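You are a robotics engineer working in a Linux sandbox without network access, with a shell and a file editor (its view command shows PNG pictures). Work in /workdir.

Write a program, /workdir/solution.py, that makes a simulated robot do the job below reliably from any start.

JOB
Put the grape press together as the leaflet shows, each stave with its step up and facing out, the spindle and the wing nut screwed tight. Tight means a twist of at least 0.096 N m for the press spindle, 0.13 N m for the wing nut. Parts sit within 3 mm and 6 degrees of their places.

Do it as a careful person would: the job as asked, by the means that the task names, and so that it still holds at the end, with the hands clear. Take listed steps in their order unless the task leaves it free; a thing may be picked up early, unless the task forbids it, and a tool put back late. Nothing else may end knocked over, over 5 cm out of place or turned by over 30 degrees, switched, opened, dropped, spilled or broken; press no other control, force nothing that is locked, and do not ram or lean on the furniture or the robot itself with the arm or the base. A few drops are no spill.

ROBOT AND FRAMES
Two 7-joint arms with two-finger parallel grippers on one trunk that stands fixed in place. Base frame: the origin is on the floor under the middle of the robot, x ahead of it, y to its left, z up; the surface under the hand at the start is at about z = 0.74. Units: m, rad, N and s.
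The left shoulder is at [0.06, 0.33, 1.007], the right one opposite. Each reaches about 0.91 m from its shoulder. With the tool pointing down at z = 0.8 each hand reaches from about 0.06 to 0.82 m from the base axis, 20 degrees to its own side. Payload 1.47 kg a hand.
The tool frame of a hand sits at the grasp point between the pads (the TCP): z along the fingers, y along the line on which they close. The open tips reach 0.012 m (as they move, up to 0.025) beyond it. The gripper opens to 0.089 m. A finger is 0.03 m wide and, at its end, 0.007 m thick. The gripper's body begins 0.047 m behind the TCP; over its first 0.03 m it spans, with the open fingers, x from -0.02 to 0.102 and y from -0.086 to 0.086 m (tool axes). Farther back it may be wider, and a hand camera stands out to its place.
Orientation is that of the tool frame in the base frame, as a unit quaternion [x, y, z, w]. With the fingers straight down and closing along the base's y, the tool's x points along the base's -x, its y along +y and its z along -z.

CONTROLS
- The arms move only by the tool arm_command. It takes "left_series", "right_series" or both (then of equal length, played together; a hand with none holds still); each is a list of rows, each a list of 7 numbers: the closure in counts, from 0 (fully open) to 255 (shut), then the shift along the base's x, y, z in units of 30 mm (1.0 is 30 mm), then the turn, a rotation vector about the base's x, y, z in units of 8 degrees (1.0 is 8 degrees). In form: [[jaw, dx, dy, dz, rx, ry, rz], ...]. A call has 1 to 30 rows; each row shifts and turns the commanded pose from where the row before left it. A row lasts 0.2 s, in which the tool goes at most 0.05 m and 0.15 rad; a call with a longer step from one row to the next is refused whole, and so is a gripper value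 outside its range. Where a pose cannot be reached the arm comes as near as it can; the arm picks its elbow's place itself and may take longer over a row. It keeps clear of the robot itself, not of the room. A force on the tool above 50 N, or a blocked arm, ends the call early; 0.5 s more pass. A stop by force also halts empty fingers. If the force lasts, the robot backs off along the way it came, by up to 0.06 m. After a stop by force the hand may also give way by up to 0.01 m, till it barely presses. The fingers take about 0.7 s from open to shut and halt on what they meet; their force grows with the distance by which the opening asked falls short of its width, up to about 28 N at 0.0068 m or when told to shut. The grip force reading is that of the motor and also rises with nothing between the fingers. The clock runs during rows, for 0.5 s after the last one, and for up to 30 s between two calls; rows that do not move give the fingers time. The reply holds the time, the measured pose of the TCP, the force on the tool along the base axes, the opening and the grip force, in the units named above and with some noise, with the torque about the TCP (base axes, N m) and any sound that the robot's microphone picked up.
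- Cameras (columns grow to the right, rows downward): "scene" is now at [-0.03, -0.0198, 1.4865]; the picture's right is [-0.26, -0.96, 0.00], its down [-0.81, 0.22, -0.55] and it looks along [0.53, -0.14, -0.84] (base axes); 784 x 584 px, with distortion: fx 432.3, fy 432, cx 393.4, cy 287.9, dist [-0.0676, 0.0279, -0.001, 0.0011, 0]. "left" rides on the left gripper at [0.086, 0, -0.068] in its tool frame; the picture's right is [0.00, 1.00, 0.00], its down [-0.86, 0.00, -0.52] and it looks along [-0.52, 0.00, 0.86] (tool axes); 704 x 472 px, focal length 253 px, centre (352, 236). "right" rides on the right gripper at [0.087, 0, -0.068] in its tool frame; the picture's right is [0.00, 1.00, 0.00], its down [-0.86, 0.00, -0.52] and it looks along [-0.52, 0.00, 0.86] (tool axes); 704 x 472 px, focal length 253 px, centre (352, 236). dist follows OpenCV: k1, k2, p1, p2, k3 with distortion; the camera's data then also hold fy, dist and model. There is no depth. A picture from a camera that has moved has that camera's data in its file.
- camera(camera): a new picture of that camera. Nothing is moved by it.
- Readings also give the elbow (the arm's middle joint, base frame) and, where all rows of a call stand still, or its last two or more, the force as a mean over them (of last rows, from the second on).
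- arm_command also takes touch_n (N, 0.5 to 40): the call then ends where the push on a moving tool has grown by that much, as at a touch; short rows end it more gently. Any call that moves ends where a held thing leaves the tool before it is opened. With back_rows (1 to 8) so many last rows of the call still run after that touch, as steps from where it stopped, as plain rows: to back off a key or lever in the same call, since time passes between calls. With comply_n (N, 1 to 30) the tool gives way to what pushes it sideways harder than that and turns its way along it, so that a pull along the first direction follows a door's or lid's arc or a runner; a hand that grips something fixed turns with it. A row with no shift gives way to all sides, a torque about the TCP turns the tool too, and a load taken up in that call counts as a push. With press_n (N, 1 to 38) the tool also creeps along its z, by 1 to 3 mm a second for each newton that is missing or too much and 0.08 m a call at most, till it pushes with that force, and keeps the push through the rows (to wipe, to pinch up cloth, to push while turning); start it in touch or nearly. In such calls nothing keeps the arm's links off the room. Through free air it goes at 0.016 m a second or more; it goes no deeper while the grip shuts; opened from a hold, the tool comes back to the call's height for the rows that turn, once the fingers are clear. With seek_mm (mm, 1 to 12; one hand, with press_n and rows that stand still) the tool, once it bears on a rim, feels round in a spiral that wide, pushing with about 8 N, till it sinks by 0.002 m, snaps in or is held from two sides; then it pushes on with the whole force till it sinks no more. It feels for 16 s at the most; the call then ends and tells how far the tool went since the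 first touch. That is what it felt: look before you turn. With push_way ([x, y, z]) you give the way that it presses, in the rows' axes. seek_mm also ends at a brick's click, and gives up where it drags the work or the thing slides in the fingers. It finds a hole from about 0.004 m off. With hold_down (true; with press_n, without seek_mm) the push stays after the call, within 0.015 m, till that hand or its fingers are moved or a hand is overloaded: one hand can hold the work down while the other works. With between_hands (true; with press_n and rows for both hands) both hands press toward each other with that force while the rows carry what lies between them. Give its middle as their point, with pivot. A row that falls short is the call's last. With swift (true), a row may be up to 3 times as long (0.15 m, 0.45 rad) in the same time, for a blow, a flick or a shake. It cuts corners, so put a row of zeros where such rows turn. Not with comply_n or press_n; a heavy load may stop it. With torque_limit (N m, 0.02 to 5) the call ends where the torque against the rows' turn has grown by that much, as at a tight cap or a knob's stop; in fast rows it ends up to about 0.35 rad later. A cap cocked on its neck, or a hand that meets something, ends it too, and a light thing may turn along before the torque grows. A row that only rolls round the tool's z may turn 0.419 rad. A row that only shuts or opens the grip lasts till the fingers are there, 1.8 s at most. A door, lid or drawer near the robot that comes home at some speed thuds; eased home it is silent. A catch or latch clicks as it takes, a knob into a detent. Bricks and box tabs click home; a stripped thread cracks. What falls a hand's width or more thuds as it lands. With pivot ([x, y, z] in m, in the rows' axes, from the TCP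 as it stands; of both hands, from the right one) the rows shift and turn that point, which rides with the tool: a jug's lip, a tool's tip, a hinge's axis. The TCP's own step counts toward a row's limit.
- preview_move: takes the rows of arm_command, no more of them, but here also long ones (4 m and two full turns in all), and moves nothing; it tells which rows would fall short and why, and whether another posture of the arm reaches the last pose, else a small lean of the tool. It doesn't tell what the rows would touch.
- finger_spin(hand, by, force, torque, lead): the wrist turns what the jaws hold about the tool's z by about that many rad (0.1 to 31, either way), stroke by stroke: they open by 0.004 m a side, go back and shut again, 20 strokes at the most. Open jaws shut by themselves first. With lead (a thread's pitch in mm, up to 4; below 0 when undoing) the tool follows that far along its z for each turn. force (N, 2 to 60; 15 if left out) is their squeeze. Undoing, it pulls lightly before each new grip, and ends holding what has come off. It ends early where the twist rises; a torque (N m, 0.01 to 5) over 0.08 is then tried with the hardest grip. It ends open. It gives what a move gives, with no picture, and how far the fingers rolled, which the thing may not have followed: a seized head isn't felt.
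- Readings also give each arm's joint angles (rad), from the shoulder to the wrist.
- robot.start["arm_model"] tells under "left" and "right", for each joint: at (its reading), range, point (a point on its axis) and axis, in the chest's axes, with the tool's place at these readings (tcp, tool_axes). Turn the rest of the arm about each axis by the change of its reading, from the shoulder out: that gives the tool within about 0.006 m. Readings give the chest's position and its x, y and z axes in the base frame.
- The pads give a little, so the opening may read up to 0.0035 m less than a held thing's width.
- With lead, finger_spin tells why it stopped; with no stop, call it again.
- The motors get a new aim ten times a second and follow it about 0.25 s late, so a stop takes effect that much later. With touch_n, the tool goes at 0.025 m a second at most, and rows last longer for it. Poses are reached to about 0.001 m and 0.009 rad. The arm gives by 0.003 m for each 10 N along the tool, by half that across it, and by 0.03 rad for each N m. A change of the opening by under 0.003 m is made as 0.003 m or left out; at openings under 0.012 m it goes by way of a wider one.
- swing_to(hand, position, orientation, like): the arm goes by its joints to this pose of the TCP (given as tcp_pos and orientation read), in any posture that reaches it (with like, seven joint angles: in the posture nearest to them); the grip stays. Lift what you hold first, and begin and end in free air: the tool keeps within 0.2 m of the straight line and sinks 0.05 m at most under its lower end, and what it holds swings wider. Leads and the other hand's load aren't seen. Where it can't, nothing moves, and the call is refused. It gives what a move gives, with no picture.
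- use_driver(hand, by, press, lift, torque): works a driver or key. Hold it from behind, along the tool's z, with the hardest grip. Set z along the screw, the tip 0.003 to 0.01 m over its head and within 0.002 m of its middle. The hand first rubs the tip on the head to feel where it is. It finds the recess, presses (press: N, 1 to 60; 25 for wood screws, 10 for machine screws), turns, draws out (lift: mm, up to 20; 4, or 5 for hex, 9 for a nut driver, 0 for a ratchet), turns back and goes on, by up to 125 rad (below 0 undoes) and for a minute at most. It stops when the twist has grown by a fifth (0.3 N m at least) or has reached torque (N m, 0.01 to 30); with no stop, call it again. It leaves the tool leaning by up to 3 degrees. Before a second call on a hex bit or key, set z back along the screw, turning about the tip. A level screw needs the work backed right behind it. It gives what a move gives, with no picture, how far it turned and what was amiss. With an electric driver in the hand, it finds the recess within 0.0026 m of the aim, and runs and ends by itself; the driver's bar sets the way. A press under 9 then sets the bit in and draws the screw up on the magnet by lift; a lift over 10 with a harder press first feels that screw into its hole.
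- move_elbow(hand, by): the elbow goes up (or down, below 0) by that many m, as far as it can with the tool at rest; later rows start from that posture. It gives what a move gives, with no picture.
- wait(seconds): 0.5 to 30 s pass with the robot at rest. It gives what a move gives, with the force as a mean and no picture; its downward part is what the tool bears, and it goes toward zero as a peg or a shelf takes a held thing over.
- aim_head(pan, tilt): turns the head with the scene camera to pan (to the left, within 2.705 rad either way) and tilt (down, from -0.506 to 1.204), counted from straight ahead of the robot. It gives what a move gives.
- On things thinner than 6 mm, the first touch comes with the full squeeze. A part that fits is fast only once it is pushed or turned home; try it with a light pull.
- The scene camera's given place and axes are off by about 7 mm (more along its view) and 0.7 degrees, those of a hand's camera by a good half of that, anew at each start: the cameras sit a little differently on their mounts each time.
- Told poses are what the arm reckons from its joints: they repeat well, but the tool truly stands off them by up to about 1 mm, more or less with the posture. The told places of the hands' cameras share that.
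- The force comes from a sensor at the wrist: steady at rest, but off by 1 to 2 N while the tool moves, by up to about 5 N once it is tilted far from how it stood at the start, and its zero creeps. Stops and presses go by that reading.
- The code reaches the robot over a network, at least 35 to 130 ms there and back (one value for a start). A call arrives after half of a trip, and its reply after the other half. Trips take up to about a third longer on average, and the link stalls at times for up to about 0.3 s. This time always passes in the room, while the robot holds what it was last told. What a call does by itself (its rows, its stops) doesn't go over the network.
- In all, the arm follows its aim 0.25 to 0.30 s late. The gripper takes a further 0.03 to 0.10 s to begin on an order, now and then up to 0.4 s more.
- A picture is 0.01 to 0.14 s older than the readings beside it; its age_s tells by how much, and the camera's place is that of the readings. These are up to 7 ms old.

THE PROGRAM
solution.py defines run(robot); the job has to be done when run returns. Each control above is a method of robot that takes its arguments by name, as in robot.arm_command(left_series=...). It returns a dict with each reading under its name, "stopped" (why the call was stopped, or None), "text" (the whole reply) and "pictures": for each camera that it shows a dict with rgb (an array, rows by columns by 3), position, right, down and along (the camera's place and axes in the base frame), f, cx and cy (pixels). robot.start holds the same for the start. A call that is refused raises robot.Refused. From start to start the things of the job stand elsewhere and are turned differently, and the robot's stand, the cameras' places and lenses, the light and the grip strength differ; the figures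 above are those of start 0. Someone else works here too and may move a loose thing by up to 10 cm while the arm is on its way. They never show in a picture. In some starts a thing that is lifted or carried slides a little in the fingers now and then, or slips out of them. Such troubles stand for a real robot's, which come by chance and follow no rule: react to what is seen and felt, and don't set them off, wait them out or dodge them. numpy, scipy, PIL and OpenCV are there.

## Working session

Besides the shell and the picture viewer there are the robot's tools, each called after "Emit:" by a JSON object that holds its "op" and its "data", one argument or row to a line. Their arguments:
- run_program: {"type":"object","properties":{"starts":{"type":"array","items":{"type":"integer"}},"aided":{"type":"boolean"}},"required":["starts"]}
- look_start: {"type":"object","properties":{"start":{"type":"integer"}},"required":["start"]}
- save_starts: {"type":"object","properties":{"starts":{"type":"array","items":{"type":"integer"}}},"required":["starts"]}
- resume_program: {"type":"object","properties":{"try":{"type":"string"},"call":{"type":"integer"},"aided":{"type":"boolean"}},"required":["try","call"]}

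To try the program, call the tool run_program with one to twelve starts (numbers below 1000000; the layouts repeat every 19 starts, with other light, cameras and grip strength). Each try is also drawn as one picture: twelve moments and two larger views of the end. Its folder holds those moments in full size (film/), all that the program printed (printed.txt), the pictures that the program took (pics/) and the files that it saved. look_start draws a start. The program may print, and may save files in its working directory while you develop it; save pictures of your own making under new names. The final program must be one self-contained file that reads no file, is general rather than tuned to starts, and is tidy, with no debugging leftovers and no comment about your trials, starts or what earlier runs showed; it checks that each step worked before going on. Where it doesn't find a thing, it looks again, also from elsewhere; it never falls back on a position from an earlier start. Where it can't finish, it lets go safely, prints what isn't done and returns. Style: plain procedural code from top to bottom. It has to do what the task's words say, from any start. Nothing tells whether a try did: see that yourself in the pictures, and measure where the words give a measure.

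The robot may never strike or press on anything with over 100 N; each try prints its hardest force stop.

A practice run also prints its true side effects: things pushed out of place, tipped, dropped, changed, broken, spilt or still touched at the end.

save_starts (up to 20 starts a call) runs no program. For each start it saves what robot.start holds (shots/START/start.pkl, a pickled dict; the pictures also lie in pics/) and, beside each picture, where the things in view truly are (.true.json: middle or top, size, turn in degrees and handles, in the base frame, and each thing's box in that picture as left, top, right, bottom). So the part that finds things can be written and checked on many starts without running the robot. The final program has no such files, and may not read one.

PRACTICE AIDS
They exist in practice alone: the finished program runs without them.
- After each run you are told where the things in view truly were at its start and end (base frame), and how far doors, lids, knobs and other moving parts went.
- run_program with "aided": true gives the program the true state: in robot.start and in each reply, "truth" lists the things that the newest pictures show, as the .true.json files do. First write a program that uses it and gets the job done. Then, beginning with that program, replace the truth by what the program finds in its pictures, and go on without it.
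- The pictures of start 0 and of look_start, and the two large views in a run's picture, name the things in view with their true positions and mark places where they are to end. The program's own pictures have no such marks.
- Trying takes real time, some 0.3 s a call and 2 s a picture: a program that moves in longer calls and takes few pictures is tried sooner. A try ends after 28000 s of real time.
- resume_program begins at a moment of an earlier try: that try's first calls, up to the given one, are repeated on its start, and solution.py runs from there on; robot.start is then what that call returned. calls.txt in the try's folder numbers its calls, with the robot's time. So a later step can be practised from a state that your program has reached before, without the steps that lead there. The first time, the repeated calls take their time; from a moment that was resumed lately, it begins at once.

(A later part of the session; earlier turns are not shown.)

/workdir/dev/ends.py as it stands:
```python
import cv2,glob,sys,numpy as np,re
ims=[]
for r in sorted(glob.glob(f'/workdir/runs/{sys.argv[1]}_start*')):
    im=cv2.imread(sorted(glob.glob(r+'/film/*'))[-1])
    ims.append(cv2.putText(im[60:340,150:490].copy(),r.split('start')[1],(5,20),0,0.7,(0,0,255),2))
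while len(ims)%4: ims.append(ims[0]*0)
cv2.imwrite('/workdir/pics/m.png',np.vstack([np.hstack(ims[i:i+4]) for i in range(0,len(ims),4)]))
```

Emit:
{"op": "run_program", "data": {
  "starts": [194,195,196,197,198,199,200,201,202,203,204,205]
}}

```text
start 194: the program ran to its end; ended at 1636 s after 809 calls; force stops 0; side effects: none; picture: runs/053_start194/film.png
truly, at the start (base frame, m): press base middle [0.449, -0.14, 0.774], turned -90.0 degrees; drain disc middle [0.313, -0.522, 0.748], turned 11.0 degrees; pocket hoop middle [0.493, -0.39, 0.751], turned -91.0 degrees; oak stave middle [0.54, 0.29, 0.798], turned -82.0 degrees; oak stave middle [0.547, 0.24, 0.798], turned -82.0 degrees; oak stave middle [0.554, 0.191, 0.798], turned -82.0 degrees; oak stave middle [0.561, 0.141, 0.798], turned -82.0 degrees; oak stave middle [0.569, 0.092, 0.798], turned -82.0 degrees; oak stave middle [0.576, 0.042, 0.798], turned -82.0 degrees; oak stave middle [0.599, 0.298, 0.798], turned -82.0 degrees; oak stave middle [0.606, 0.249, 0.798], turned -82.0 degrees; oak stave middle [0.613, 0.199, 0.798], turned -82.0 degrees; oak stave middle [0.621, 0.15, 0.798], turned -82.0 degrees; oak stave middle [0.628, 0.1, 0.798], turned -82.0 degrees; oak stave middle [0.635, 0.051, 0.798], turned -82.0 degrees; top hoop middle [0.352, 0.106, 0.75], turned -76.0 degrees
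truly, at the end (base frame, m): press base middle [0.449, -0.14, 0.774], turned -90.0 degrees; pocket hoop middle [0.462, -0.139, 0.791], turned -90.0 degrees; oak stave middle [0.462, -0.066, 0.832], turned 180.0 degrees; oak stave middle [0.536, -0.14, 0.832], turned 90.0 degrees; oak stave middle [0.499, -0.075, 0.832], turned 150.0 degrees; oak stave middle [0.526, -0.177, 0.832], turned 60.0 degrees; oak stave middle [0.499, -0.204, 0.832], turned 30.0 degrees; oak stave middle [0.462, -0.214, 0.832], turned 0.0 degrees; oak stave middle [0.388, -0.139, 0.832], turned -90.0 degrees; oak stave middle [0.424, -0.203, 0.832], turned -30.0 degrees; oak stave middle [0.397, -0.176, 0.832], turned -60.0 degrees; oak stave middle [0.398, -0.102, 0.832], turned -120.0 degrees; oak stave middle [0.426, -0.074, 0.832], turned -151.0 degrees; oak stave middle [0.526, -0.102, 0.832], turned 120.0 degrees; top hoop middle [0.461, -0.141, 0.877], turned -138.0 degrees; pressing plate middle [0.462, -0.139, 0.824], turned 7.0 degrees
## hoop off [ -1.3  -0.6 125.4] base [461.0 -139.2 742.5|0.3 t0.0]
END calls 809 cpu 140

start 195: the program ran to its end; ended at 1352 s after 642 calls; force stops 0; side effects: none; picture: runs/053_start195/film.png
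truly, at the start (base frame, m): press base middle [0.449, -0.14, 0.774], turned -90.0 degrees; drain disc middle [0.335, -0.63, 0.748], turned -147.0 degrees; pocket hoop middle [0.495, -0.39, 0.751], turned -90.0 degrees; oak stave middle [0.532, 0.268, 0.798], turned -92.0 degrees; oak stave middle [0.53, 0.218, 0.798], turned -92.0 degrees; oak stave middle [0.528, 0.168, 0.798], turned -92.0 degrees; oak stave middle [0.526, 0.118, 0.798], turned -92.0 degrees; oak stave middle [0.524, 0.068, 0.798], turned -92.0 degrees; oak stave middle [0.521, 0.018, 0.798], turned -92.0 degrees; oak stave middle [0.592, 0.266, 0.798], turned -92.0 degrees; oak stave middle [0.59, 0.216, 0.798], turned -92.0 degrees; oak stave middle [0.588, 0.166, 0.798], turned -92.0 degrees; oak stave middle [0.586, 0.116, 0.798], turned -92.0 degrees; oak stave middle [0.584, 0.066, 0.798], turned -92.0 degrees; oak stave middle [0.581, 0.016, 0.798], turned -92.0 degrees; top hoop middle [0.324, 0.099, 0.75], turned 169.0 degrees
truly, at the end (base frame, m): press base middle [0.449, -0.14, 0.774], turned -90.0 degrees; pocket hoop middle [0.461, -0.14, 0.791], turned -90.0 degrees; oak stave middle [0.397, -0.177, 0.832], turned -60.0 degrees; oak stave middle [0.461, -0.067, 0.832], turned -180.0 degrees; oak stave middle [0.498, -0.076, 0.832], turned 150.0 degrees; oak stave middle [0.536, -0.14, 0.832], turned 90.0 degrees; oak stave middle [0.499, -0.204, 0.832], turned 30.0 degrees; oak stave middle [0.461, -0.214, 0.832], turned 0.0 degrees; oak stave middle [0.424, -0.076, 0.832], turned -150.0 degrees; oak stave middle [0.397, -0.103, 0.832], turned -120.0 degrees; oak stave middle [0.387, -0.14, 0.832], turned -90.0 degrees; oak stave middle [0.424, -0.204, 0.832], turned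 -30.0 degrees; oak stave middle [0.526, -0.103, 0.832], turned 120.0 degrees; oak stave middle [0.526, -0.177, 0.832], turned 60.0 degrees; top hoop middle [0.461, -0.139, 0.877], turned 91.0 degrees; pressing plate middle [0.462, -0.14, 0.824], turned 0.0 degrees
## hoop off [ -0.8   0.9 127. ] base [461.8 -139.3 740.2|0.1 t0.0]
END calls 642 cpu 134

start 196: the program ran to its end; ended at 1411 s after 699 calls; force stops 0; side effects: none; picture: runs/053_start196/film.png
truly, at the start (base frame, m): press base middle [0.549, -0.04, 0.774], turned -90.0 degrees; drain disc middle [0.387, -0.46, 0.748], turned -117.0 degrees; pocket hoop middle [0.592, -0.313, 0.751], turned -90.0 degrees; oak stave middle [0.584, 0.38, 0.798], turned -89.0 degrees; oak stave middle [0.585, 0.33, 0.798], turned -89.0 degrees; oak stave middle [0.585, 0.28, 0.798], turned -89.0 degrees; oak stave middle [0.586, 0.23, 0.798], turned -89.0 degrees; oak stave middle [0.586, 0.18, 0.798], turned -89.0 degrees; oak stave middle [0.587, 0.13, 0.798], turned -89.0 degrees; oak stave middle [0.644, 0.38, 0.798], turned -89.0 degrees; oak stave middle [0.645, 0.33, 0.798], turned -89.0 degrees; oak stave middle [0.645, 0.28, 0.798], turned -89.0 degrees; oak stave middle [0.646, 0.23, 0.798], turned -89.0 degrees; oak stave middle [0.646, 0.18, 0.798], turned -89.0 degrees; oak stave middle [0.647, 0.13, 0.798], turned -89.0 degrees; top hoop middle [0.447, 0.2, 0.75], turned -90.0 degrees
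truly, at the end (base frame, m): press base middle [0.549, -0.04, 0.774], turned -90.0 degrees; pocket hoop middle [0.562, -0.04, 0.791], turned -90.0 degrees; oak stave middle [0.599, 0.024, 0.832], turned 150.0 degrees; oak stave middle [0.626, -0.003, 0.832], turned 120.0 degrees; oak stave middle [0.635, -0.04, 0.832], turned 90.0 degrees; oak stave middle [0.598, -0.104, 0.832], turned 30.0 degrees; oak stave middle [0.561, -0.114, 0.832], turned 0.0 degrees; oak stave middle [0.626, -0.077, 0.832], turned 61.0 degrees; oak stave middle [0.525, 0.025, 0.832], turned -151.0 degrees; oak stave middle [0.497, -0.002, 0.832], turned -120.0 degrees; oak stave middle [0.487, -0.04, 0.832], turned -90.0 degrees; oak stave middle [0.524, -0.104, 0.832], turned -30.0 degrees; oak stave middle [0.562, 0.034, 0.832], turned 180.0 degrees; oak stave middle [0.497, -0.076, 0.832], turned -60.0 degrees; top hoop middle [0.561, -0.04, 0.877], turned -120.0 degrees; pressing plate middle [0.561, -0.039, 0.824], turned -38.0 degrees
## hoop off [ -1.3  -0.1 126.6] base [561.6 -41.0 740.8|0.1 t0.0]
END calls 699 cpu 143

start 197: the program ran to its end; ended at 2887 s after 1202 calls; force stops 0; side effects: none; picture: runs/053_start197/film.png
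truly, at the start (base frame, m): press base middle [0.549, -0.09, 0.774], turned -90.0 degrees; drain disc middle [0.41, -0.57, 0.748], turned 0.0 degrees; pocket hoop middle [0.594, -0.325, 0.751], turned -90.0 degrees; oak stave middle [0.685, 0.349, 0.798], turned -100.0 degrees; oak stave middle [0.676, 0.3, 0.798], turned -100.0 degrees; oak stave middle [0.667, 0.251, 0.798], turned -100.0 degrees; oak stave middle [0.658, 0.202, 0.798], turned -100.0 degrees; oak stave middle [0.649, 0.153, 0.798], turned -100.0 degrees; oak stave middle [0.64, 0.103, 0.798], turned -100.0 degrees; oak stave middle [0.744, 0.339, 0.798], turned -100.0 degrees; oak stave middle [0.735, 0.289, 0.798], turned -100.0 degrees; oak stave middle [0.726, 0.24, 0.798], turned -100.0 degrees; oak stave middle [0.717, 0.191, 0.798], turned -100.0 degrees; oak stave middle [0.708, 0.142, 0.798], turned -100.0 degrees; oak stave middle [0.699, 0.093, 0.798], turned -100.0 degrees; top hoop middle [0.509, 0.133, 0.75], turned 174.0 degrees
truly, at the end (base frame, m): press base middle [0.549, -0.09, 0.774], turned -90.0 degrees; pocket hoop middle [0.562, -0.09, 0.791], turned -90.0 degrees; oak stave middle [0.524, -0.155, 0.832], turned -30.0 degrees; oak stave middle [0.626, -0.054, 0.832], turned 120.0 degrees; oak stave middle [0.635, -0.091, 0.832], turned 90.0 degrees; oak stave middle [0.625, -0.128, 0.832], turned 60.0 degrees; oak stave middle [0.598, -0.154, 0.832], turned 30.0 degrees; oak stave middle [0.561, -0.164, 0.832], turned 0.0 degrees; oak stave middle [0.525, -0.026, 0.832], turned -151.0 degrees; oak stave middle [0.498, -0.053, 0.832], turned -121.0 degrees; oak stave middle [0.488, -0.09, 0.832], turned -90.0 degrees; oak stave middle [0.497, -0.127, 0.832],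 turned -60.0 degrees; oak stave middle [0.562, -0.017, 0.832], turned 180.0 degrees; oak stave middle [0.599, -0.027, 0.832], turned 150.0 degrees; top hoop middle [0.561, -0.091, 0.877], turned 142.0 degrees; pressing plate middle [0.563, -0.09, 0.824], turned -29.0 degrees
TROUBLE c597 the thread of the spindle didn't catch
TROUBLE c699 the fingers missed the spindle
TROUBLE c710 the fingers missed the spindle
## hunt v742 spindle [736.1 -144.2 750.2|-153.8 t51.6] 0.32 z0.62
## hunt v760 spindle [304.5 -115.5 744.2|-179.8 t89.5] 0.28 z-0.01
## hunt v779 spindle [714.2 79.3 751.5|170.8 t89.4] 0.45 z0.01
## spot left [431.0 160.3 740.3|-66.0 t0.0] tool [455.1 160.3 826.8|180.0 t60.0] wt -139
TROUBLE c784 the fingers missed the spindle
## hunt v813 spindle [732.1 -144.1 745.0|97.4 t49.0] 0.31 z0.66
## hunt v832 spindle [310.9 -193.5 769.1|-154.8 t85.3] 0.24 z0.08
## hunt v850 spindle [712.0 65.4 752.0|170.4 t89.9] 0.45 z-0.00
## hunt v869 spindle [701.5 -192.5 747.8|0.4 t84.0] 0.34 z0.11
## hunt v898 spindle [305.8 -230.6 742.8|-45.7 t89.3] 0.24 z0.01
## hunt v917 spindle [739.9 211.7 752.2|170.3 t90.0] 0.41 z0.00
## hunt v936 spindle [618.3 -602.5 745.9|-170.5 t68.8] 0.60 z0.36
## spot right [431.0 -419.7 740.2|120.0 t0.0] tool [413.9 -436.8 826.7|45.0 t60.0] wt 75
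## hoop off [ -1.1  -0.7 125.9] base [561.2 -89.5 741.3|0.2 t0.0]
END calls 1201 cpu 995

start 198: the program ran to its end; ended at 1384 s after 662 calls; force stops 0; side effects: none; picture: runs/053_start198/film.png
truly, at the start (base frame, m): press base middle [0.499, -0.04, 0.774], turned -90.0 degrees; drain disc middle [0.365, -0.503, 0.748], turned -17.0 degrees; pocket hoop middle [0.533, -0.273, 0.751], turned -88.0 degrees; oak stave middle [0.626, 0.402, 0.798], turned -101.0 degrees; oak stave middle [0.617, 0.353, 0.798], turned -101.0 degrees; oak stave middle [0.607, 0.304, 0.798], turned -101.0 degrees; oak stave middle [0.598, 0.255, 0.798], turned -101.0 degrees; oak stave middle [0.589, 0.206, 0.798], turned -101.0 degrees; oak stave middle [0.58, 0.156, 0.798], turned -101.0 degrees; oak stave middle [0.685, 0.391, 0.798], turned -101.0 degrees; oak stave middle [0.676, 0.342, 0.798], turned -101.0 degrees; oak stave middle [0.666, 0.293, 0.798], turned -101.0 degrees; oak stave middle [0.657, 0.244, 0.798], turned -101.0 degrees; oak stave middle [0.648, 0.194, 0.798], turned -101.0 degrees; oak stave middle [0.639, 0.145, 0.798], turned -101.0 degrees; top hoop middle [0.348, 0.214, 0.75], turned 57.0 degrees
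truly, at the end (base frame, m): press base middle [0.499, -0.04, 0.774], turned -90.0 degrees; pocket hoop middle [0.512, -0.039, 0.791], turned -90.0 degrees; oak stave middle [0.448, -0.077, 0.832], turned -60.0 degrees; oak stave middle [0.549, 0.025, 0.832], turned 150.0 degrees; oak stave middle [0.586, -0.038, 0.832], turned 90.0 degrees; oak stave middle [0.577, -0.076, 0.832], turned 60.0 degrees; oak stave middle [0.55, -0.103, 0.832], turned 30.0 degrees; oak stave middle [0.512, -0.114, 0.832], turned 0.0 degrees; oak stave middle [0.475, 0.025, 0.832], turned -150.0 degrees; oak stave middle [0.448, -0.003, 0.832], turned -120.0 degrees; oak stave middle [0.438, -0.04, 0.832], turned -90.0 degrees; oak stave middle [0.475, -0.104, 0.832], turned -30.0 degrees; oak stave middle [0.512, 0.034, 0.832], turned -180.0 degrees; oak stave middle [0.576, -0.001, 0.832], turned 120.0 degrees; top hoop middle [0.513, -0.039, 0.877], turned -49.0 degrees; pressing plate middle [0.512, -0.04, 0.824], turned -24.0 degrees
TROUBLE c78 the fingers missed the drain disc
## hoop off [  1.1   0.5 126.2] base [511.7 -40.1 740.7|0.3 t0.0]
END calls 662 cpu 190

start 199: the program ran to its end; ended at 6251 s after 1933 calls; force stops 2, the hardest at 77 N; side effects: pr nut on the floor; picture: runs/053_start199/film.png
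truly, at the start (base frame, m): press base middle [0.45, -0.04, 0.774], turned -90.0 degrees; drain disc middle [0.303, -0.403, 0.748], turned -97.0 degrees; pocket hoop middle [0.486, -0.3, 0.751], turned -89.0 degrees; oak stave middle [0.618, 0.386, 0.798], turned -100.0 degrees; oak stave middle [0.608, 0.336, 0.798], turned -100.0 degrees; oak stave middle [0.599, 0.287, 0.798], turned -100.0 degrees; oak stave middle [0.59, 0.238, 0.798], turned -100.0 degrees; oak stave middle [0.581, 0.189, 0.798], turned -100.0 degrees; oak stave middle [0.572, 0.14, 0.798], turned -100.0 degrees; oak stave middle [0.677, 0.375, 0.798], turned -100.0 degrees; oak stave middle [0.667, 0.326, 0.798], turned -100.0 degrees; oak stave middle [0.658, 0.276, 0.798], turned -100.0 degrees; oak stave middle [0.649, 0.227, 0.798], turned -100.0 degrees; oak stave middle [0.64, 0.178, 0.798], turned -100.0 degrees; oak stave middle [0.631, 0.129, 0.798], turned -100.0 degrees; top hoop middle [0.437, 0.186, 0.75], turned -85.0 degrees
truly, at the end (base frame, m): press base middle [0.449, -0.041, 0.774], turned -90.0 degrees; pocket hoop middle [0.463, -0.041, 0.791], turned -90.0 degrees; oak stave middle [0.399, -0.078, 0.832], turned -61.0 degrees; oak stave middle [0.525, -0.004, 0.833], turned 120.0 degrees; oak stave middle [0.536, -0.041, 0.832], turned 90.0 degrees; oak stave middle [0.527, -0.078, 0.832], turned 60.0 degrees; oak stave middle [0.5, -0.105, 0.832], turned 30.0 degrees; oak stave middle [0.463, -0.115, 0.832], turned 0.0 degrees; oak stave middle [0.427, 0.021, 0.833], turned -150.0 degrees; oak stave middle [0.401, -0.005, 0.833], turned -120.0 degrees; oak stave middle [0.39, -0.042, 0.833], turned -90.0 degrees; oak stave middle [0.425, -0.106, 0.833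], turned -31.0 degrees; oak stave middle [0.463, 0.031, 0.833], turned -180.0 degrees; oak stave middle [0.499, 0.022, 0.833], turned 150.0 degrees; top hoop middle [0.466, -0.046, 0.877], turned -133.0 degrees; pressing plate middle [0.462, -0.041, 0.824], turned 7.0 degrees
 811.9|101.6 t74.1] 0.43 z-0.27
## hunt v1325 wing nut [600.4 188.8 758.2|79.5 t76.4] 0.40 z-0.23
## hunt v1343 wing nut [573.4 283.6 783.1|0.8 t68.7] 0.38 z-0.36
## hunt v1363 wing nut [440.3 61.0 815.5|17.4 t75.4] 0.39 z-0.25
## hunt v1382 wing nut [378.8 -108.7 803.5|-89.9 t87.9] 0.40 z0.04
## hunt v1401 wing nut [675.3 328.3 776.2|-11.1 t55.5] 0.41 z0.57
## hunt v1420 wing nut [455.8 -150.5 792.5|112.3 t77.2] 0.44 z-0.22
## hunt v1438 wing nut [454.6 -521.7 772.3|-86.4 t84.6] 0.35 z0.09
## hunt v1456 wing nut [620.2 -455.1 788.4|-14.7 t67.9] 0.36 z-0.38
TROUBLE c1456 the wing nut lies out of reach
## hunt v1499 wing nut [377.2 26.7 799.3|85.6 t87.3] 0.42 z0.05
## hunt v1517 wing nut [377.9 28.3 800.3|-155.0 t86.9] 0.42 z0.05
## hunt v1536 wing nut [361.5 -22.2 813.0|-75.8 t74.5] 0.45 z-0.27
## spot left [331.6 211.8 746.2|150.0 t25.0] tool [332.1 212.8 784.2|-120.0 t55.0] wt -94
TROUBLE c1541 the fingers missed the wing nut
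## hunt v1560 wing nut [381.6 32.1 794.3|-174.4 t86.8] 0.41 z0.06
## hunt v1578 wing nut [391.5 42.3 803.0|-30.5 t89.2] 0.43 z0.01
## hunt v1597 wing nut [371.9 -100.5 806.0|120.5 t86.8] 0.42 z0.06
## hunt v1616 wing nut [680.7 307.9 764.4|-95.5 t56.7] 0.44 z-0.55
## hunt v1634 wing nut [573.2 278.4 782.2|1.6 t69.9] 0.39 z-0.34
## hunt v1654 wing nut [402.0 49.1 794.2|-144.2 t88.7] 0.37 z0.02
## hunt v1673 wing nut [378.8 -109.4 810.7|-50.0 t89.5] 0.44 z0.01
## hunt v1692 wing nut [630.8 209.8 760.8|-94.4 t67.2] 0.46 z-0.39
## spot right [331.6 -288.2 749.0|180.0 t25.0] tool [331.6 -289.3 787.0|90.0 t55.0] wt 85
TROUBLE c1699 the fingers missed the wing nut
## hunt v1743 wing nut [379.4 30.4 800.4|128.0 t86.5] 0.40 z0.06
## hunt v1761 wing nut [389.6 40.3 797.4|11.0 t88.6] 0.44 z0.02
## hunt v1781 wing nut [357.1 -44.1 801.4|75.6 t76.7] 0.43 z-0.23
## hunt v1799 wing nut [594.1 154.7 758.9|-103.4 t72.1] 0.43 z-0.31
## hunt v1817 wing nut [562.9 223.1 783.3|-29.7 t69.4] 0.38 z-0.35
## hunt v1837 wing nut [456.9 66.0 802.5|110.7 t75.1] 0.38 z-0.26
## hunt v1856 wing nut [373.1 -102.2 810.0|-95.1 t88.2] 0.44 z0.03
## hunt v1875 wing nut [687.7 355.6 766.2|-95.2 t54.9] 0.42 z-0.57
## hunt v1894 wing nut [559.4 -94.4 762.9|-119.8 t84.5] 0.40 z0.10
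## hunt v1912 wing nut [458.6 -516.2 767.3|68.8 t86.2] 0.35 z-0.07
## hunt v1930 wing nut [620.3 -455.0 787.8|-15.7 t67.8] 0.38 z-0.38
TROUBLE c1930 the wing nut lies out of reach
Not done, because the wing nut lies out of reach: the wing nut, the check of the top hoop.
END calls 1932 cpu 4256

start 200: the program ran to its end; ended at 1527 s after 750 calls; force stops 0; side effects: none; picture: runs/053_start200/film.png
truly, at the start (base frame, m): press base middle [0.549, -0.04, 0.774], turned -90.0 degrees; drain disc middle [0.392, -0.526, 0.748], turned 88.0 degrees; pocket hoop middle [0.587, -0.312, 0.751], turned 89.0 degrees; oak stave middle [0.568, 0.429, 0.798], turned -85.0 degrees; oak stave middle [0.572, 0.379, 0.798], turned -85.0 degrees; oak stave middle [0.576, 0.329, 0.798], turned -85.0 degrees; oak stave middle [0.581, 0.279, 0.798], turned -85.0 degrees; oak stave middle [0.585, 0.229, 0.798], turned -85.0 degrees; oak stave middle [0.589, 0.18, 0.798], turned -85.0 degrees; oak stave middle [0.627, 0.434, 0.798], turned -85.0 degrees; oak stave middle [0.632, 0.384, 0.798], turned -85.0 degrees; oak stave middle [0.636, 0.334, 0.798], turned -85.0 degrees; oak stave middle [0.64, 0.284, 0.798], turned -85.0 degrees; oak stave middle [0.645, 0.235, 0.798], turned -85.0 degrees; oak stave middle [0.649, 0.185, 0.798], turned -85.0 degrees; top hoop middle [0.428, 0.234, 0.75], turned -11.0 degrees
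truly, at the end (base frame, m): press base middle [0.549, -0.04, 0.774], turned -90.0 degrees; pocket hoop middle [0.561, -0.04, 0.791], turned 90.0 degrees; oak stave middle [0.598, 0.023, 0.832], turned 150.0 degrees; oak stave middle [0.625, -0.003, 0.832], turned 120.0 degrees; oak stave middle [0.635, -0.041, 0.832], turned 90.0 degrees; oak stave middle [0.598, -0.104, 0.832], turned 30.0 degrees; oak stave middle [0.561, -0.115, 0.832], turned 0.0 degrees; oak stave middle [0.625, -0.078, 0.832], turned 60.0 degrees; oak stave middle [0.525, 0.024, 0.832], turned -150.0 degrees; oak stave middle [0.498, -0.003, 0.832], turned -120.0 degrees; oak stave middle [0.487, -0.04, 0.832], turned -90.0 degrees; oak stave middle [0.524, -0.105, 0.832], turned -30.0 degrees; oak stave middle [0.561, 0.033, 0.832], turned 180.0 degrees; oak stave middle [0.497, -0.077, 0.832], turned -60.0 degrees; top hoop middle [0.561, -0.041, 0.877], turned -72.0 degrees; pressing plate middle [0.561, -0.04, 0.824], turned 97.0 degrees
## hoop off [ -1.4  -0.1 126.4] base [561.2 -40.9 740.0|0.2 t0.0]
END calls 750 cpu 176

start 201: the program ran to its end; ended at 1337 s after 657 calls; force stops 0; side effects: none; picture: runs/053_start201/film.png
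truly, at the start (base frame, m): press base middle [0.499, -0.04, 0.774], turned -90.0 degrees; drain disc middle [0.349, -0.401, 0.748], turned 85.0 degrees; pocket hoop middle [0.535, -0.297, 0.751], turned -93.0 degrees; oak stave middle [0.6, 0.412, 0.798], turned -103.0 degrees; oak stave middle [0.588, 0.364, 0.798], turned -103.0 degrees; oak stave middle [0.577, 0.315, 0.798], turned -103.0 degrees; oak stave middle [0.565, 0.266, 0.798], turned -103.0 degrees; oak stave middle [0.554, 0.218, 0.798], turned -103.0 degrees; oak stave middle [0.542, 0.169, 0.798], turned -103.0 degrees; oak stave middle [0.658, 0.399, 0.798], turned -103.0 degrees; oak stave middle [0.647, 0.35, 0.798], turned -103.0 degrees; oak stave middle [0.635, 0.301, 0.798], turned -103.0 degrees; oak stave middle [0.624, 0.253, 0.798], turned -103.0 degrees; oak stave middle [0.612, 0.204, 0.798], turned -103.0 degrees; oak stave middle [0.601, 0.155, 0.798], turned -103.0 degrees; top hoop middle [0.392, 0.185, 0.75], turned 3.0 degrees
truly, at the end (base frame, m): press base middle [0.499, -0.04, 0.774], turned -90.0 degrees; pocket hoop middle [0.511, -0.039, 0.791], turned -90.0 degrees; oak stave middle [0.437, -0.039, 0.832], turned -91.0 degrees; oak stave middle [0.512, 0.034, 0.832], turned 180.0 degrees; oak stave middle [0.585, -0.04, 0.832], turned 90.0 degrees; oak stave middle [0.576, -0.077, 0.832], turned 60.0 degrees; oak stave middle [0.548, -0.104, 0.832], turned 30.0 degrees; oak stave middle [0.511, -0.114, 0.832], turned 0.0 degrees; oak stave middle [0.474, 0.025, 0.832], turned -151.0 degrees; oak stave middle [0.447, -0.002, 0.832], turned -121.0 degrees; oak stave middle [0.447, -0.077, 0.832], turned -60.0 degrees; oak stave middle [0.474, -0.104, 0.832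], turned -30.0 degrees; oak stave middle [0.549, 0.024, 0.832], turned 150.0 degrees; oak stave middle [0.575, -0.003, 0.832], turned 120.0 degrees; top hoop middle [0.512, -0.039, 0.877], turned -71.0 degrees; pressing plate middle [0.512, -0.039, 0.824], turned -18.0 degrees
## hoop off [ -0.    1.2 125.4] base [511.8 -39.8 741.3|0.1 t0.0]
END calls 657 cpu 136

start 202: the program ran to its end; ended at 2138 s after 1083 calls; force stops 0; side effects: none; picture: runs/053_start202/film.png
truly, at the start (base frame, m): press base middle [0.545, -0.036, 0.774], turned -92.0 degrees; drain disc middle [0.447, -0.519, 0.748], turned 6.0 degrees; pocket hoop middle [0.583, -0.295, 0.751], turned -88.0 degrees; oak stave middle [0.626, 0.388, 0.798], turned -96.0 degrees; oak stave middle [0.621, 0.339, 0.798], turned -96.0 degrees; oak stave middle [0.616, 0.289, 0.798], turned -96.0 degrees; oak stave middle [0.61, 0.239, 0.798], turned -96.0 degrees; oak stave middle [0.605, 0.19, 0.798], turned -96.0 degrees; oak stave middle [0.599, 0.14, 0.798], turned -96.0 degrees; oak stave middle [0.686, 0.382, 0.798], turned -96.0 degrees; oak stave middle [0.681, 0.332, 0.798], turned -96.0 degrees; oak stave middle [0.675, 0.283, 0.798], turned -96.0 degrees; oak stave middle [0.67, 0.233, 0.798], turned -96.0 degrees; oak stave middle [0.664, 0.183, 0.798], turned -96.0 degrees; oak stave middle [0.659, 0.133, 0.798], turned -96.0 degrees; top hoop middle [0.46, 0.21, 0.75], turned 173.0 degrees
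truly, at the end (base frame, m): press base middle [0.545, -0.036, 0.774], turned -92.0 degrees; pocket hoop middle [0.557, -0.037, 0.791], turned -92.0 degrees; oak stave middle [0.559, 0.037, 0.832], turned 178.0 degrees; oak stave middle [0.622, -0.002, 0.832], turned 118.0 degrees; oak stave middle [0.631, -0.039, 0.832], turned 89.0 degrees; oak stave middle [0.62, -0.076, 0.832], turned 59.0 degrees; oak stave middle [0.592, -0.102, 0.832], turned 28.0 degrees; oak stave middle [0.555, -0.111, 0.832], turned -2.0 degrees; oak stave middle [0.521, 0.029, 0.832], turned -152.0 degrees; oak stave middle [0.494, 0.003, 0.832], turned -122.0 degrees; oak stave middle [0.483, -0.034, 0.832], turned -92.0 degrees; oak stave middle [0.492, -0.072, 0.832], turned -62.0 degrees; oak stave middle [0.518, -0.1, 0.832], turned -32.0 degrees; oak stave middle [0.596, 0.026, 0.832], turned 148.0 degrees; top hoop middle [0.556, -0.037, 0.877], turned 138.0 degrees; pressing plate middle [0.558, -0.035, 0.824], turned -14.0 degrees
## hoop off [ -1.3  -0.4 125.7] base [556.6 -36.7 741.7|-1.4 t0.0]
END calls 1083 cpu 133

start 203: the program ran to its end; ended at 1718 s after 878 calls; force stops 0; side effects: none; picture: runs/053_start203/film.png
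truly, at the start (base frame, m): press base middle [0.499, -0.09, 0.774], turned -90.0 degrees; drain disc middle [0.371, -0.503, 0.748], turned -180.0 degrees; pocket hoop middle [0.541, -0.349, 0.751], turned -92.0 degrees; oak stave middle [0.496, 0.337, 0.798], turned -91.0 degrees; oak stave middle [0.495, 0.287, 0.798], turned -91.0 degrees; oak stave middle [0.495, 0.237, 0.798], turned -91.0 degrees; oak stave middle [0.494, 0.187, 0.798], turned -91.0 degrees; oak stave middle [0.493, 0.137, 0.798], turned -91.0 degrees; oak stave middle [0.493, 0.087, 0.798], turned -91.0 degrees; oak stave middle [0.556, 0.336, 0.798], turned -91.0 degrees; oak stave middle [0.555, 0.286, 0.798], turned -91.0 degrees; oak stave middle [0.555, 0.236, 0.798], turned -91.0 degrees; oak stave middle [0.554, 0.186, 0.798], turned -91.0 degrees; oak stave middle [0.553, 0.136, 0.798], turned -91.0 degrees; oak stave middle [0.553, 0.086, 0.798], turned -91.0 degrees; top hoop middle [0.343, 0.148, 0.75], turned 121.0 degrees
truly, at the end (base frame, m): press base middle [0.499, -0.09, 0.774], turned -90.0 degrees; pocket hoop middle [0.512, -0.09, 0.791], turned -90.0 degrees; oak stave middle [0.549, -0.027, 0.832], turned 150.0 degrees; oak stave middle [0.576, -0.054, 0.832], turned 120.0 degrees; oak stave middle [0.586, -0.09, 0.832], turned 90.0 degrees; oak stave middle [0.575, -0.128, 0.832], turned 60.0 degrees; oak stave middle [0.548, -0.154, 0.832], turned 30.0 degrees; oak stave middle [0.511, -0.164, 0.832], turned 0.0 degrees; oak stave middle [0.476, -0.026, 0.832], turned -150.0 degrees; oak stave middle [0.448, -0.053, 0.832], turned -120.0 degrees; oak stave middle [0.438, -0.09, 0.832], turned -90.0 degrees; oak stave middle [0.512, -0.017, 0.832], turned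 180.0 degrees; oak stave middle [0.448, -0.127, 0.832], turned -60.0 degrees; oak stave middle [0.474, -0.154, 0.832], turned -30.0 degrees; top hoop middle [0.512, -0.091, 0.877], turned 27.0 degrees; pressing plate middle [0.512, -0.09, 0.824], turned -17.0 degrees
TROUBLE c72 the fingers missed the drain disc
## hoop off [  0.   -0.8 125.6] base [512.6 -90.4 741.9|0.3 t0.0]
END calls 878 cpu 141

start 204: the program ran to its end; ended at 1525 s after 751 calls; force stops 0; side effects: none; picture: runs/053_start204/film.png
truly, at the start (base frame, m): press base middle [0.453, -0.092, 0.774], turned -91.0 degrees; drain disc middle [0.302, -0.485, 0.748], turned -80.0 degrees; pocket hoop middle [0.495, -0.34, 0.751], turned -90.0 degrees; oak stave middle [0.519, 0.332, 0.798], turned -97.0 degrees; oak stave middle [0.513, 0.282, 0.798], turned -97.0 degrees; oak stave middle [0.507, 0.232, 0.798], turned -97.0 degrees; oak stave middle [0.501, 0.183, 0.798], turned -97.0 degrees; oak stave middle [0.495, 0.133, 0.798], turned -97.0 degrees; oak stave middle [0.489, 0.083, 0.798], turned -97.0 degrees; oak stave middle [0.578, 0.325, 0.798], turned -97.0 degrees; oak stave middle [0.572, 0.275, 0.798], turned -97.0 degrees; oak stave middle [0.567, 0.225, 0.798], turned -97.0 degrees; oak stave middle [0.561, 0.176, 0.798], turned -97.0 degrees; oak stave middle [0.555, 0.126, 0.798], turned -97.0 degrees; oak stave middle [0.549, 0.076, 0.798], turned -97.0 degrees; top hoop middle [0.322, 0.153, 0.75], turned -98.0 degrees
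truly, at the end (base frame, m): press base middle [0.453, -0.092, 0.774], turned -91.0 degrees; pocket hoop middle [0.466, -0.092, 0.791], turned -91.0 degrees; oak stave middle [0.468, -0.018, 0.832], turned 179.0 degrees; oak stave middle [0.532, -0.056, 0.832], turned 119.0 degrees; oak stave middle [0.541, -0.093, 0.832], turned 89.0 degrees; oak stave middle [0.53, -0.13, 0.832], turned 59.0 degrees; oak stave middle [0.502, -0.157, 0.832], turned 29.0 degrees; oak stave middle [0.465, -0.166, 0.832], turned -1.0 degrees; oak stave middle [0.431, -0.027, 0.832], turned -151.0 degrees; oak stave middle [0.404, -0.053, 0.832], turned -122.0 degrees; oak stave middle [0.392, -0.09, 0.832], turned -91.0 degrees; oak stave middle [0.402, -0.126, 0.832], turned -61.0 degrees; oak stave middle [0.428, -0.155, 0.832], turned -31.0 degrees; oak stave middle [0.505, -0.029, 0.832], turned 149.0 degrees; top hoop middle [0.468, -0.093, 0.877], turned 167.0 degrees; pressing plate middle [0.466, -0.091, 0.824], turned 4.0 degrees
## hoop off [  0.9  -1.  125.6] base [466.8 -93.0 741.1|-1.0 t0.0]
END calls 751 cpu 132

start 205: the program ran to its end; ended at 1575 s after 769 calls; force stops 0; side effects: none; picture: runs/053_start205/film.png
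truly, at the start (base frame, m): press base middle [0.478, -0.131, 0.774], turned -91.0 degrees; drain disc middle [0.371, -0.549, 0.748], turned -106.0 degrees; pocket hoop middle [0.545, -0.39, 0.751], turned -90.0 degrees; oak stave middle [0.592, 0.311, 0.798], turned -84.0 degrees; oak stave middle [0.597, 0.262, 0.798], turned -84.0 degrees; oak stave middle [0.602, 0.212, 0.798], turned -84.0 degrees; oak stave middle [0.607, 0.162, 0.798], turned -84.0 degrees; oak stave middle [0.612, 0.112, 0.798], turned -84.0 degrees; oak stave middle [0.616, 0.063, 0.798], turned -84.0 degrees; oak stave middle [0.652, 0.317, 0.798], turned -84.0 degrees; oak stave middle [0.657, 0.267, 0.798], turned -84.0 degrees; oak stave middle [0.662, 0.218, 0.798], turned -84.0 degrees; oak stave middle [0.667, 0.168, 0.798], turned -84.0 degrees; oak stave middle [0.671, 0.118, 0.798], turned -84.0 degrees; oak stave middle [0.676, 0.068, 0.798], turned -84.0 degrees; top hoop middle [0.43, 0.1, 0.75], turned -80.0 degrees
truly, at the end (base frame, m): press base middle [0.478, -0.131, 0.774], turned -91.0 degrees; pocket hoop middle [0.49, -0.132, 0.791], turned -91.0 degrees; oak stave middle [0.529, -0.069, 0.832], turned 149.0 degrees; oak stave middle [0.555, -0.097, 0.832], turned 118.0 degrees; oak stave middle [0.553, -0.171, 0.832], turned 59.0 degrees; oak stave middle [0.564, -0.134, 0.832], turned 89.0 degrees; oak stave middle [0.525, -0.198, 0.832], turned 29.0 degrees; oak stave middle [0.488, -0.206, 0.832], turned -1.0 degrees; oak stave middle [0.427, -0.094, 0.832], turned -121.0 degrees; oak stave middle [0.425, -0.168, 0.832], turned -61.0 degrees; oak stave middle [0.492, -0.059, 0.832], turned 179.0 degrees; oak stave middle [0.451, -0.196, 0.832], turned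 -31.0 degrees; oak stave middle [0.416, -0.131, 0.832], turned -91.0 degrees; oak stave middle [0.455, -0.068, 0.832], turned -151.0 degrees; top hoop middle [0.49, -0.131, 0.877], turned -129.0 degrees; pressing plate middle [0.491, -0.131, 0.824], turned 7.0 degrees
## hoop off [ -0.2   0.5 126.7] base [489.0 -133.0 740.4|-1.1 t0.0]
END calls 769 cpu 189
```

```bash
cd /workdir; grep -n "TROUBLE\|## spot\|force on the tool passed" runs/053_start199/log.txt | cut -c1-230 | head -24; echo; grep -n "STEP 20" runs/053_start199/log.txt | head -2; python3 dev/ends.py 053
```

```text
955:TROUBLE c547 the fingers missed the block
1005:TROUBLE c587 the wing nut slipped out of the fingers [250.3 102.1 882.2|-121.0 t0.0]
1235:## spot right [331.6 -288.2 749.0|-0.0 t25.0] tool [331.6 -289.3 787.0|90.0 t55.0] wt 85
1240: c831 2130 r set_aside/grasp [396.7 -66.3 890.0|23.6 t33.5] F[-7.2, -2.3, 16.3] T[0.41, 0.14, 0.25] w82.8 ['stopped in row 2 (right hand): the force on the tool passed its limit at 58 N (the readings are from after the stop);
1241:TROUBLE c831 the fingers missed the wing nut
1460:## spot left [341.1 188.3 758.2|-30.0 t90.0] tool [327.0 164.0 775.3|60.0 t10.0] wt 92
1467:TROUBLE c1068 the fingers missed the wing nut
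1604:## spot right [331.6 -288.2 749.0|180.0 t25.0] tool [331.6 -289.3 787.0|90.0 t55.0] wt 85
1611:TROUBLE c1225 the fingers missed the wing nut
1830:TROUBLE c1456 the wing nut lies out of reach
1914:## spot left [331.6 211.8 746.2|150.0 t25.0] tool [332.1 212.8 784.2|-120.0 t55.0] wt -94
1919: c1541 4795 l set_aside/grasp [397.4 -16.8 905.8|-18.2 t61.4] F[-1.9, 3.9, 7.1] T[0.37, 0.1, -0.01] w83.6 ['stopped in row 4 (left hand): the force on the tool passed its limit at 77 N (the readings are from after the stop); 
1920:TROUBLE c1541 the fingers missed the wing nut
2057:## spot right [331.6 -288.2 749.0|180.0 t25.0] tool [331.6 -289.3 787.0|90.0 t55.0] wt 85
2066:TROUBLE c1699 the fingers missed the wing nut
2285:TROUBLE c1930 the wing nut lies out of reach

994:STEP 20 the wing nut  call 577 cpu 188
1008:STEP 20 the wing nut  call 589 cpu 188
```

View /workdir/pics/m.png

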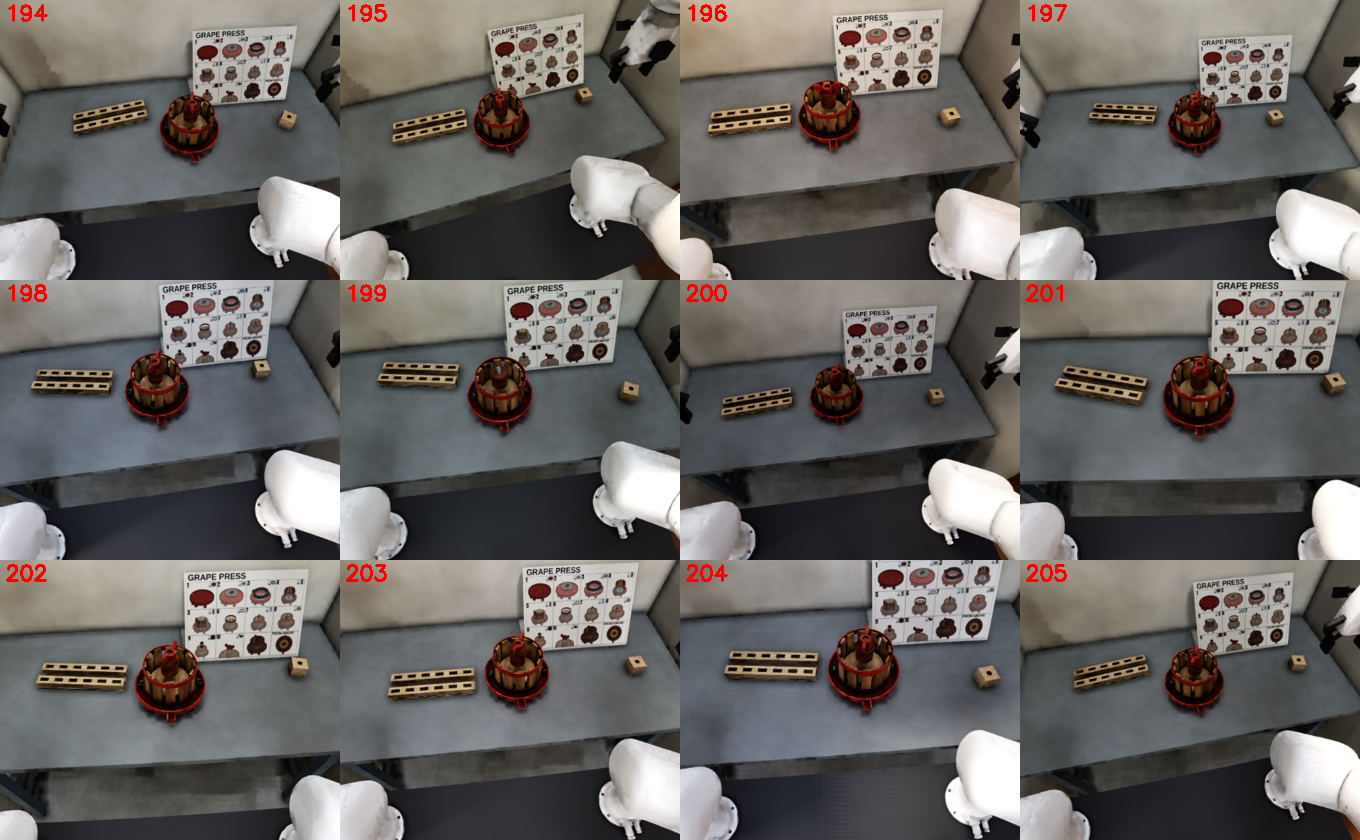

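```bash
cd /workdir && sed -n 996,1007p runs/053_start199/log.txt | cut -c1-190; sed -n 1236,1240p runs/053_start199/log.txt | cut -c1-150; echo; awk '/STEP 16/{n++} n==1' runs/053_start197/log.txt | cut -c1-170 | head -34; echo ...; grep -B9 -m1 "STEP 16 the spindle  call 6" runs/053_start197/log.txt | cut -c1-170; echo; grep "SET" runs/053_start202/log.txt | awk '{print}' | cut -c1-80 | sort -t' ' -k7 -n -r | head -30 | grep -v "calls [3-9] "
```

```text
 c579 1199 l sight/travel [250.7 97.3 848.2|-122.0 t0.1] F[0.7, -1.0, -0.5] T[0.15, 0.09, -0.02] w62.1 
 c580 1201 l sight/set_jaws [250.7 97.3 848.2|-122.0 t0.1] F[0.7, -1.0, -0.5] T[0.13, 0.09, -0.01] w47.9 
   FIT v581 sight/refit wing nut [250.2 102.2 737.7|81.6 t0.0] q0.84 moved [0.1 0.3 0.2|1.3 t0.0]
 c582 1203 l fetch/grasp [250.4 102.1 810.6|-121.0 t0.0] F[0.5, -1.1, -0.4] T[0.17, 0.06, -0.01] w47.9 
 c583 1205 l fetch/grasp [250.2 101.8 780.3|-121.0 t0.0] F[0.4, -0.7, -0.7] T[0.1, 0.05, -0.01] w47.9 
 c584 1207 l fetch/grasp [250.2 102.1 770.1|-121.0 t0.0] F[0.3, -0.7, -0.9] T[0.09, 0.04, -0.01] w47.9 
 c585 1209 l grasp/set_jaws [250.2 102.1 770.1|-121.0 t0.0] F[0.5, -0.4, -0.9] T[0.07, 0.09, -0.02] w27.5 
 c586 1210 l grasp/rise [250.2 102.3 791.0|-121.0 t0.0] F[0.5, -1.0, -2.5] T[0.14, 0.05, -0.02] w27.5 
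 c587 1212 l bring/travel [250.3 102.1 882.2|-121.0 t0.0] F[0.3, -0.7, -0.8] T[0.11, 0.04, -0.01] w0.0 ['stopped in row 4 (left hand): the held thing left the tool; the commanded pose is now
TROUBLE c587 the wing nut slipped out of the fingers [250.3 102.1 882.2|-121.0 t0.0]
 c588 1213 l let_go/set_jaws [250.2 102.2 882.4|-121.0 t0.0] F[0.4, -1.0, -1.0] T[0.13, 0.05, -0.01] w10.0 ['heard: thud']
 c589 1215 l let_go/rise [250.1 102.3 907.1|-121.0 t0.1] F[0.3, -0.9, -0.9] T[0.12, 0.03, -0.02] w10.0 
 c827 2124 r travel/swing [398.0 -73.3 973.5|22.1 t37.7] F[0.1, 0.0, 0.3] T[0.01, 0.03, -0.04] w88.7 
 c828 2126 r set_aside/travel [397.2 -73.6 925.4|22.2 t37.4] F[-0.3, 1.0, 3.2] T[0.17, 0.14, -0.07] w89.2 
 c829 2127 r set_aside/set_jaws [397.3 -73.7 925.4|22.2 t37.4] F[-0.2, 1.1, 3.2] T[0.14, 0.13, -0.06] w89.2 
 c830 2129 r set_aside/grasp [396.4 -68.0 883.1|23.0 t34.9] F[-14.7, -5.1, 41.7] T[1.21, -0.02, 0.29] w81.3 
 c831 2130 r set_aside/grasp [396.7 -66.3 890.0|23.6 t33.5] F[-7.2, -2.3, 16.3] T[0.41, 0.14, 0.25] w82.8 ['stopped in row 2 (right hand): the force o

STEP 16 the spindle  call 575 cpu 177
 c576 1172 l travel/swing [299.5 359.7 1099.9|0.3 t0.4] F[0.2, -0.6, 0.3] T[0.12, 0.02, 0.02] w14.0 
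 c577 1174 r travel/swing [587.6 -478.5 940.1|104.2 t0.2] F[0.0, 0.7, 0.1] T[-0.08, 0.0, 0.02] w22.1 
 c578 1176 r sight/travel [587.3 -478.8 923.4|104.2 t0.0] F[0.1, 0.5, 0.3] T[-0.06, 0.01, 0.02] w22.1 
 c579 1177 r sight/set_jaws [587.4 -478.8 923.4|104.2 t0.0] F[0.1, 0.5, 0.2] T[-0.06, 0.0, 0.01] w35.9 
   FIT v580 sight/refit spindle's stand [587.1 -479.1 740.0|14.5 t0.0] q0.91 moved [0.1 -0.2 -0.2|0.3 t0.0]
 c581 1179 r fetch/grasp [586.5 -478.6 888.3|104.2 t0.0] F[-0.1, 0.6, 0.2] T[-0.08, -0.02, 0.02] w35.9 
 c582 1182 r fetch/grasp [587.1 -479.0 858.0|104.2 t0.0] F[-0.1, 0.6, 0.1] T[-0.06, -0.01, 0.02] w35.9 
 c583 1183 r fetch/grasp [587.1 -479.2 848.2|104.2 t0.0] F[-0.1, 0.5, 0.1] T[-0.06, -0.02, 0.02] w35.9 
 c584 1185 r grasp/set_jaws [587.2 -479.2 848.4|104.2 t0.2] F[0.3, 0.5, 0.3] T[-0.04, -0.04, 0.02] w16.1 
 c585 1188 r grasp/rise [587.3 -479.1 908.0|104.2 t0.0] F[-0.1, 0.6, -1.9] T[-0.07, -0.02, 0.01] w16.1 
 c586 1190 r bring/travel [587.1 -479.2 1056.2|104.2 t0.0] F[0.1, 0.5, -2.2] T[-0.05, 0.01, 0.01] w16.1 
 c587 1192 r travel/swing [562.3 -92.1 1055.9|164.4 t0.1] F[-0.1, 0.5, -2.0] T[-0.06, -0.02, 0.02] w16.1 
 c588 1196 r bring/travel [562.0 -90.9 957.8|164.3 t0.1] F[-0.3, 0.6, -2.2] T[-0.06, -0.06, 0.01] w16.1 
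   FIT v589 bring/see_press press [561.0 -89.7 740.2|-0.5 t0.0] q0.75 moved [-0.3 0.5 -0.0|-0.8 t0.0]
 c590 1201 r screw_in_spindle/set_in [562.4 -89.2 905.9|164.4 t0.1] F[-0.1, 0.4, -1.7] T[-0.03, -0.03, 0.02] w16.1 
 c591 1202 r screw_in_spindle/set_in [560.9 -89.1 906.3|164.4 t0.1] F[-0.1, 0.5, -1.9] T[-0.06, -0.02, 0.02] w16.1 
 c592 1205 r sink/rise [560.9 -89.6 897.1|164.4 t0.1] F[-0.1, 0.7, -0.5] T[-0.06, -0.02, 0.02] w16.1 
 c593 1207 r sink/rise [560.9 -89.5 897.1|164.4 t0.0] F[-0.1, 0.6, 0.0] T[-0.07, -0.03, 0.02] w16.1 
  SET spindle right calls 4 off [ 0.2  0.2 -0.3]
 c594 1208 r screw_down/set_jaws [560.9 -89.5 897.1|164.4 t0.0] F[0.0, 0.6, 0.1] T[-0.08, -0.03, 0.02] w16.1 
 c595 1212 r stroke/turn [561.2 -89.3 895.1|-15.2 t0.2] F[-0.5, 0.6, -1.2] T[-0.07, 0.02, 0.02] w16.1 
 c596 1213 r sink/rise [561.2 -89.3 895.4|-15.1 t0.2] F[-0.2, 0.6, -1.9] T[-0.07, -0.05, 0.01] w16.1 
 c597 1215 r screw_down/rise [560.7 -89.5 901.6|-15.1 t0.2] F[-0.1, 0.5, -2.2] T[-0.07, -0.03, 0.01] w16.1 
TROUBLE c597 the thread of the spindle didn't catch
 c598 1218 r put_down/travel [560.6 -89.4 1056.9|-15.1 t0.2] F[-0.1, 0.6, -2.1] T[-0.06, -0.03, 0.01] w16.1 
 c599 1221 r travel/swing [587.3 -479.1 1056.5|104.5 t0.3] F[-0.1, 0.8, -2.1] T[-0.08, -0.02, 0.01] w16.1 
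 c600 1224 r put_down/travel [587.4 -479.0 918.2|104.4 t0.3] F[-0.3, 0.5, -2.0] T[-0.05, -0.05, 0.02] w16.1 
 c601 1227 r put_down/set_in [587.0 -478.9 895.5|104.4 t0.3] F[-0.3, 0.5, -2.0] T[-0.04, -0.05, 0.02] w16.1 
 c602 1228 r put_down/set_in [587.1 -478.9 895.7|104.4 t0.3] F[-0.3, 0.5, -2.1] T[-0.04, -0.06, 0.02] w16.1 
 c603 1232 r sink/rise [586.6 -479.0 885.2|104.4 t0.1] F[-0.1, 0.5, -1.9] T[-0.05, -0.02, 0.01] w16.1 ['stopped in row 16 (right hand): TOUCH']
 c604 1234 r set_in/rise [586.8 -478.6 891.0|104.4 t0.3] F[-0.1, 0.4, -2.1] T[-0.04, -0.03, 0.01] w16.1 
 c605 1235 r put_down/set_in [586.8 -479.8 891.4|104.4 t0.3] F[0.0, 0.2, -2.2] T[-0.01, -0.01, 0.01] w16.1 
 c606 1237 r sink/rise [586.9 -480.4 885.1|104.4 t0.3] F[-0.1, 0.6, -1.9] T[-0.06, -0.02, 0.01] w16.1 ['stopped in row 10 (right hand): TOUCH']
...
 c678 1368 r sink/rise [585.3 -475.3 884.1|104.4 t0.1] F[0.1, 0.4, -1.5] T[-0.03, 0.0, 0.02] w16.1 ['stopped in row 10 (right hand): TOUCH']
 c679 1370 r set_in/rise [585.1 -475.5 889.7|104.4 t0.3] F[0.0, 0.5, -1.7] T[-0.04, -0.02, 0.01] w16.1 
 c680 1371 r put_down/set_in [588.2 -482.6 889.9|104.4 t0.3] F[0.0, 0.4, -1.8] T[-0.02, -0.01, 0.02] w16.1 
 c681 1374 r sink/rise [588.2 -483.0 879.6|104.4 t0.3] F[-0.3, 0.6, -1.5] T[-0.06, -0.06, 0.01] w16.1 
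 c682 1377 r sink/rise [588.4 -483.1 875.2|104.4 t0.1] F[-0.1, 0.6, -1.7] T[-0.05, -0.03, 0.01] w16.1 ['stopped in row 8 (right hand): TOUCH']
 c683 1382 r sink/rise [588.0 -482.3 847.1|104.4 t0.3] F[-0.1, 0.5, -1.7] T[-0.04, -0.02, 0.02] w15.6 
  SET spindle right calls 83 off [-3.2  0.1 -1.1]
 c684 1383 r let_go/set_jaws [588.0 -482.3 847.1|104.4 t0.1] F[0.0, 0.5, 0.3] T[-0.06, -0.02, 0.02] w26.0 
 c685 1385 r let_go/rise [588.4 -482.9 872.3|104.4 t0.3] F[0.1, 0.4, 0.0] T[-0.04, -0.01, 0.02] w26.0 
STEP 16 the spindle  call 685 cpu 179

  SET stave left calls 91 off [ 1.5 -2.1 -0.1]
  SET stave left calls 67 off [-0.9 -1.7 -0.1]
  SET stave left calls 64 off [ 2.5  1.9 -0.4]
  SET block left calls 49 off [-1.4 -3.3  2.4]
  SET stave left calls 46 off [3.  1.4 0.1]
  SET stave left calls 46 off [ 3.8  0.4 -0. ]
  SET stave left calls 40 off [ 1.6 -2.  -0.2]
  SET stave left calls 25 off [ 1.1  1.1 -0.1]
  SET stave left calls 24 off [ 2.5 -0.7 -2.2]
  SET stave left calls 19 off [2.5 1.5 0.2]
  SET stave left calls 16 off [ 2.3  0.8 -0. ]
  SET block left calls 13 off [ 0.2 -2.4  0.8]
```

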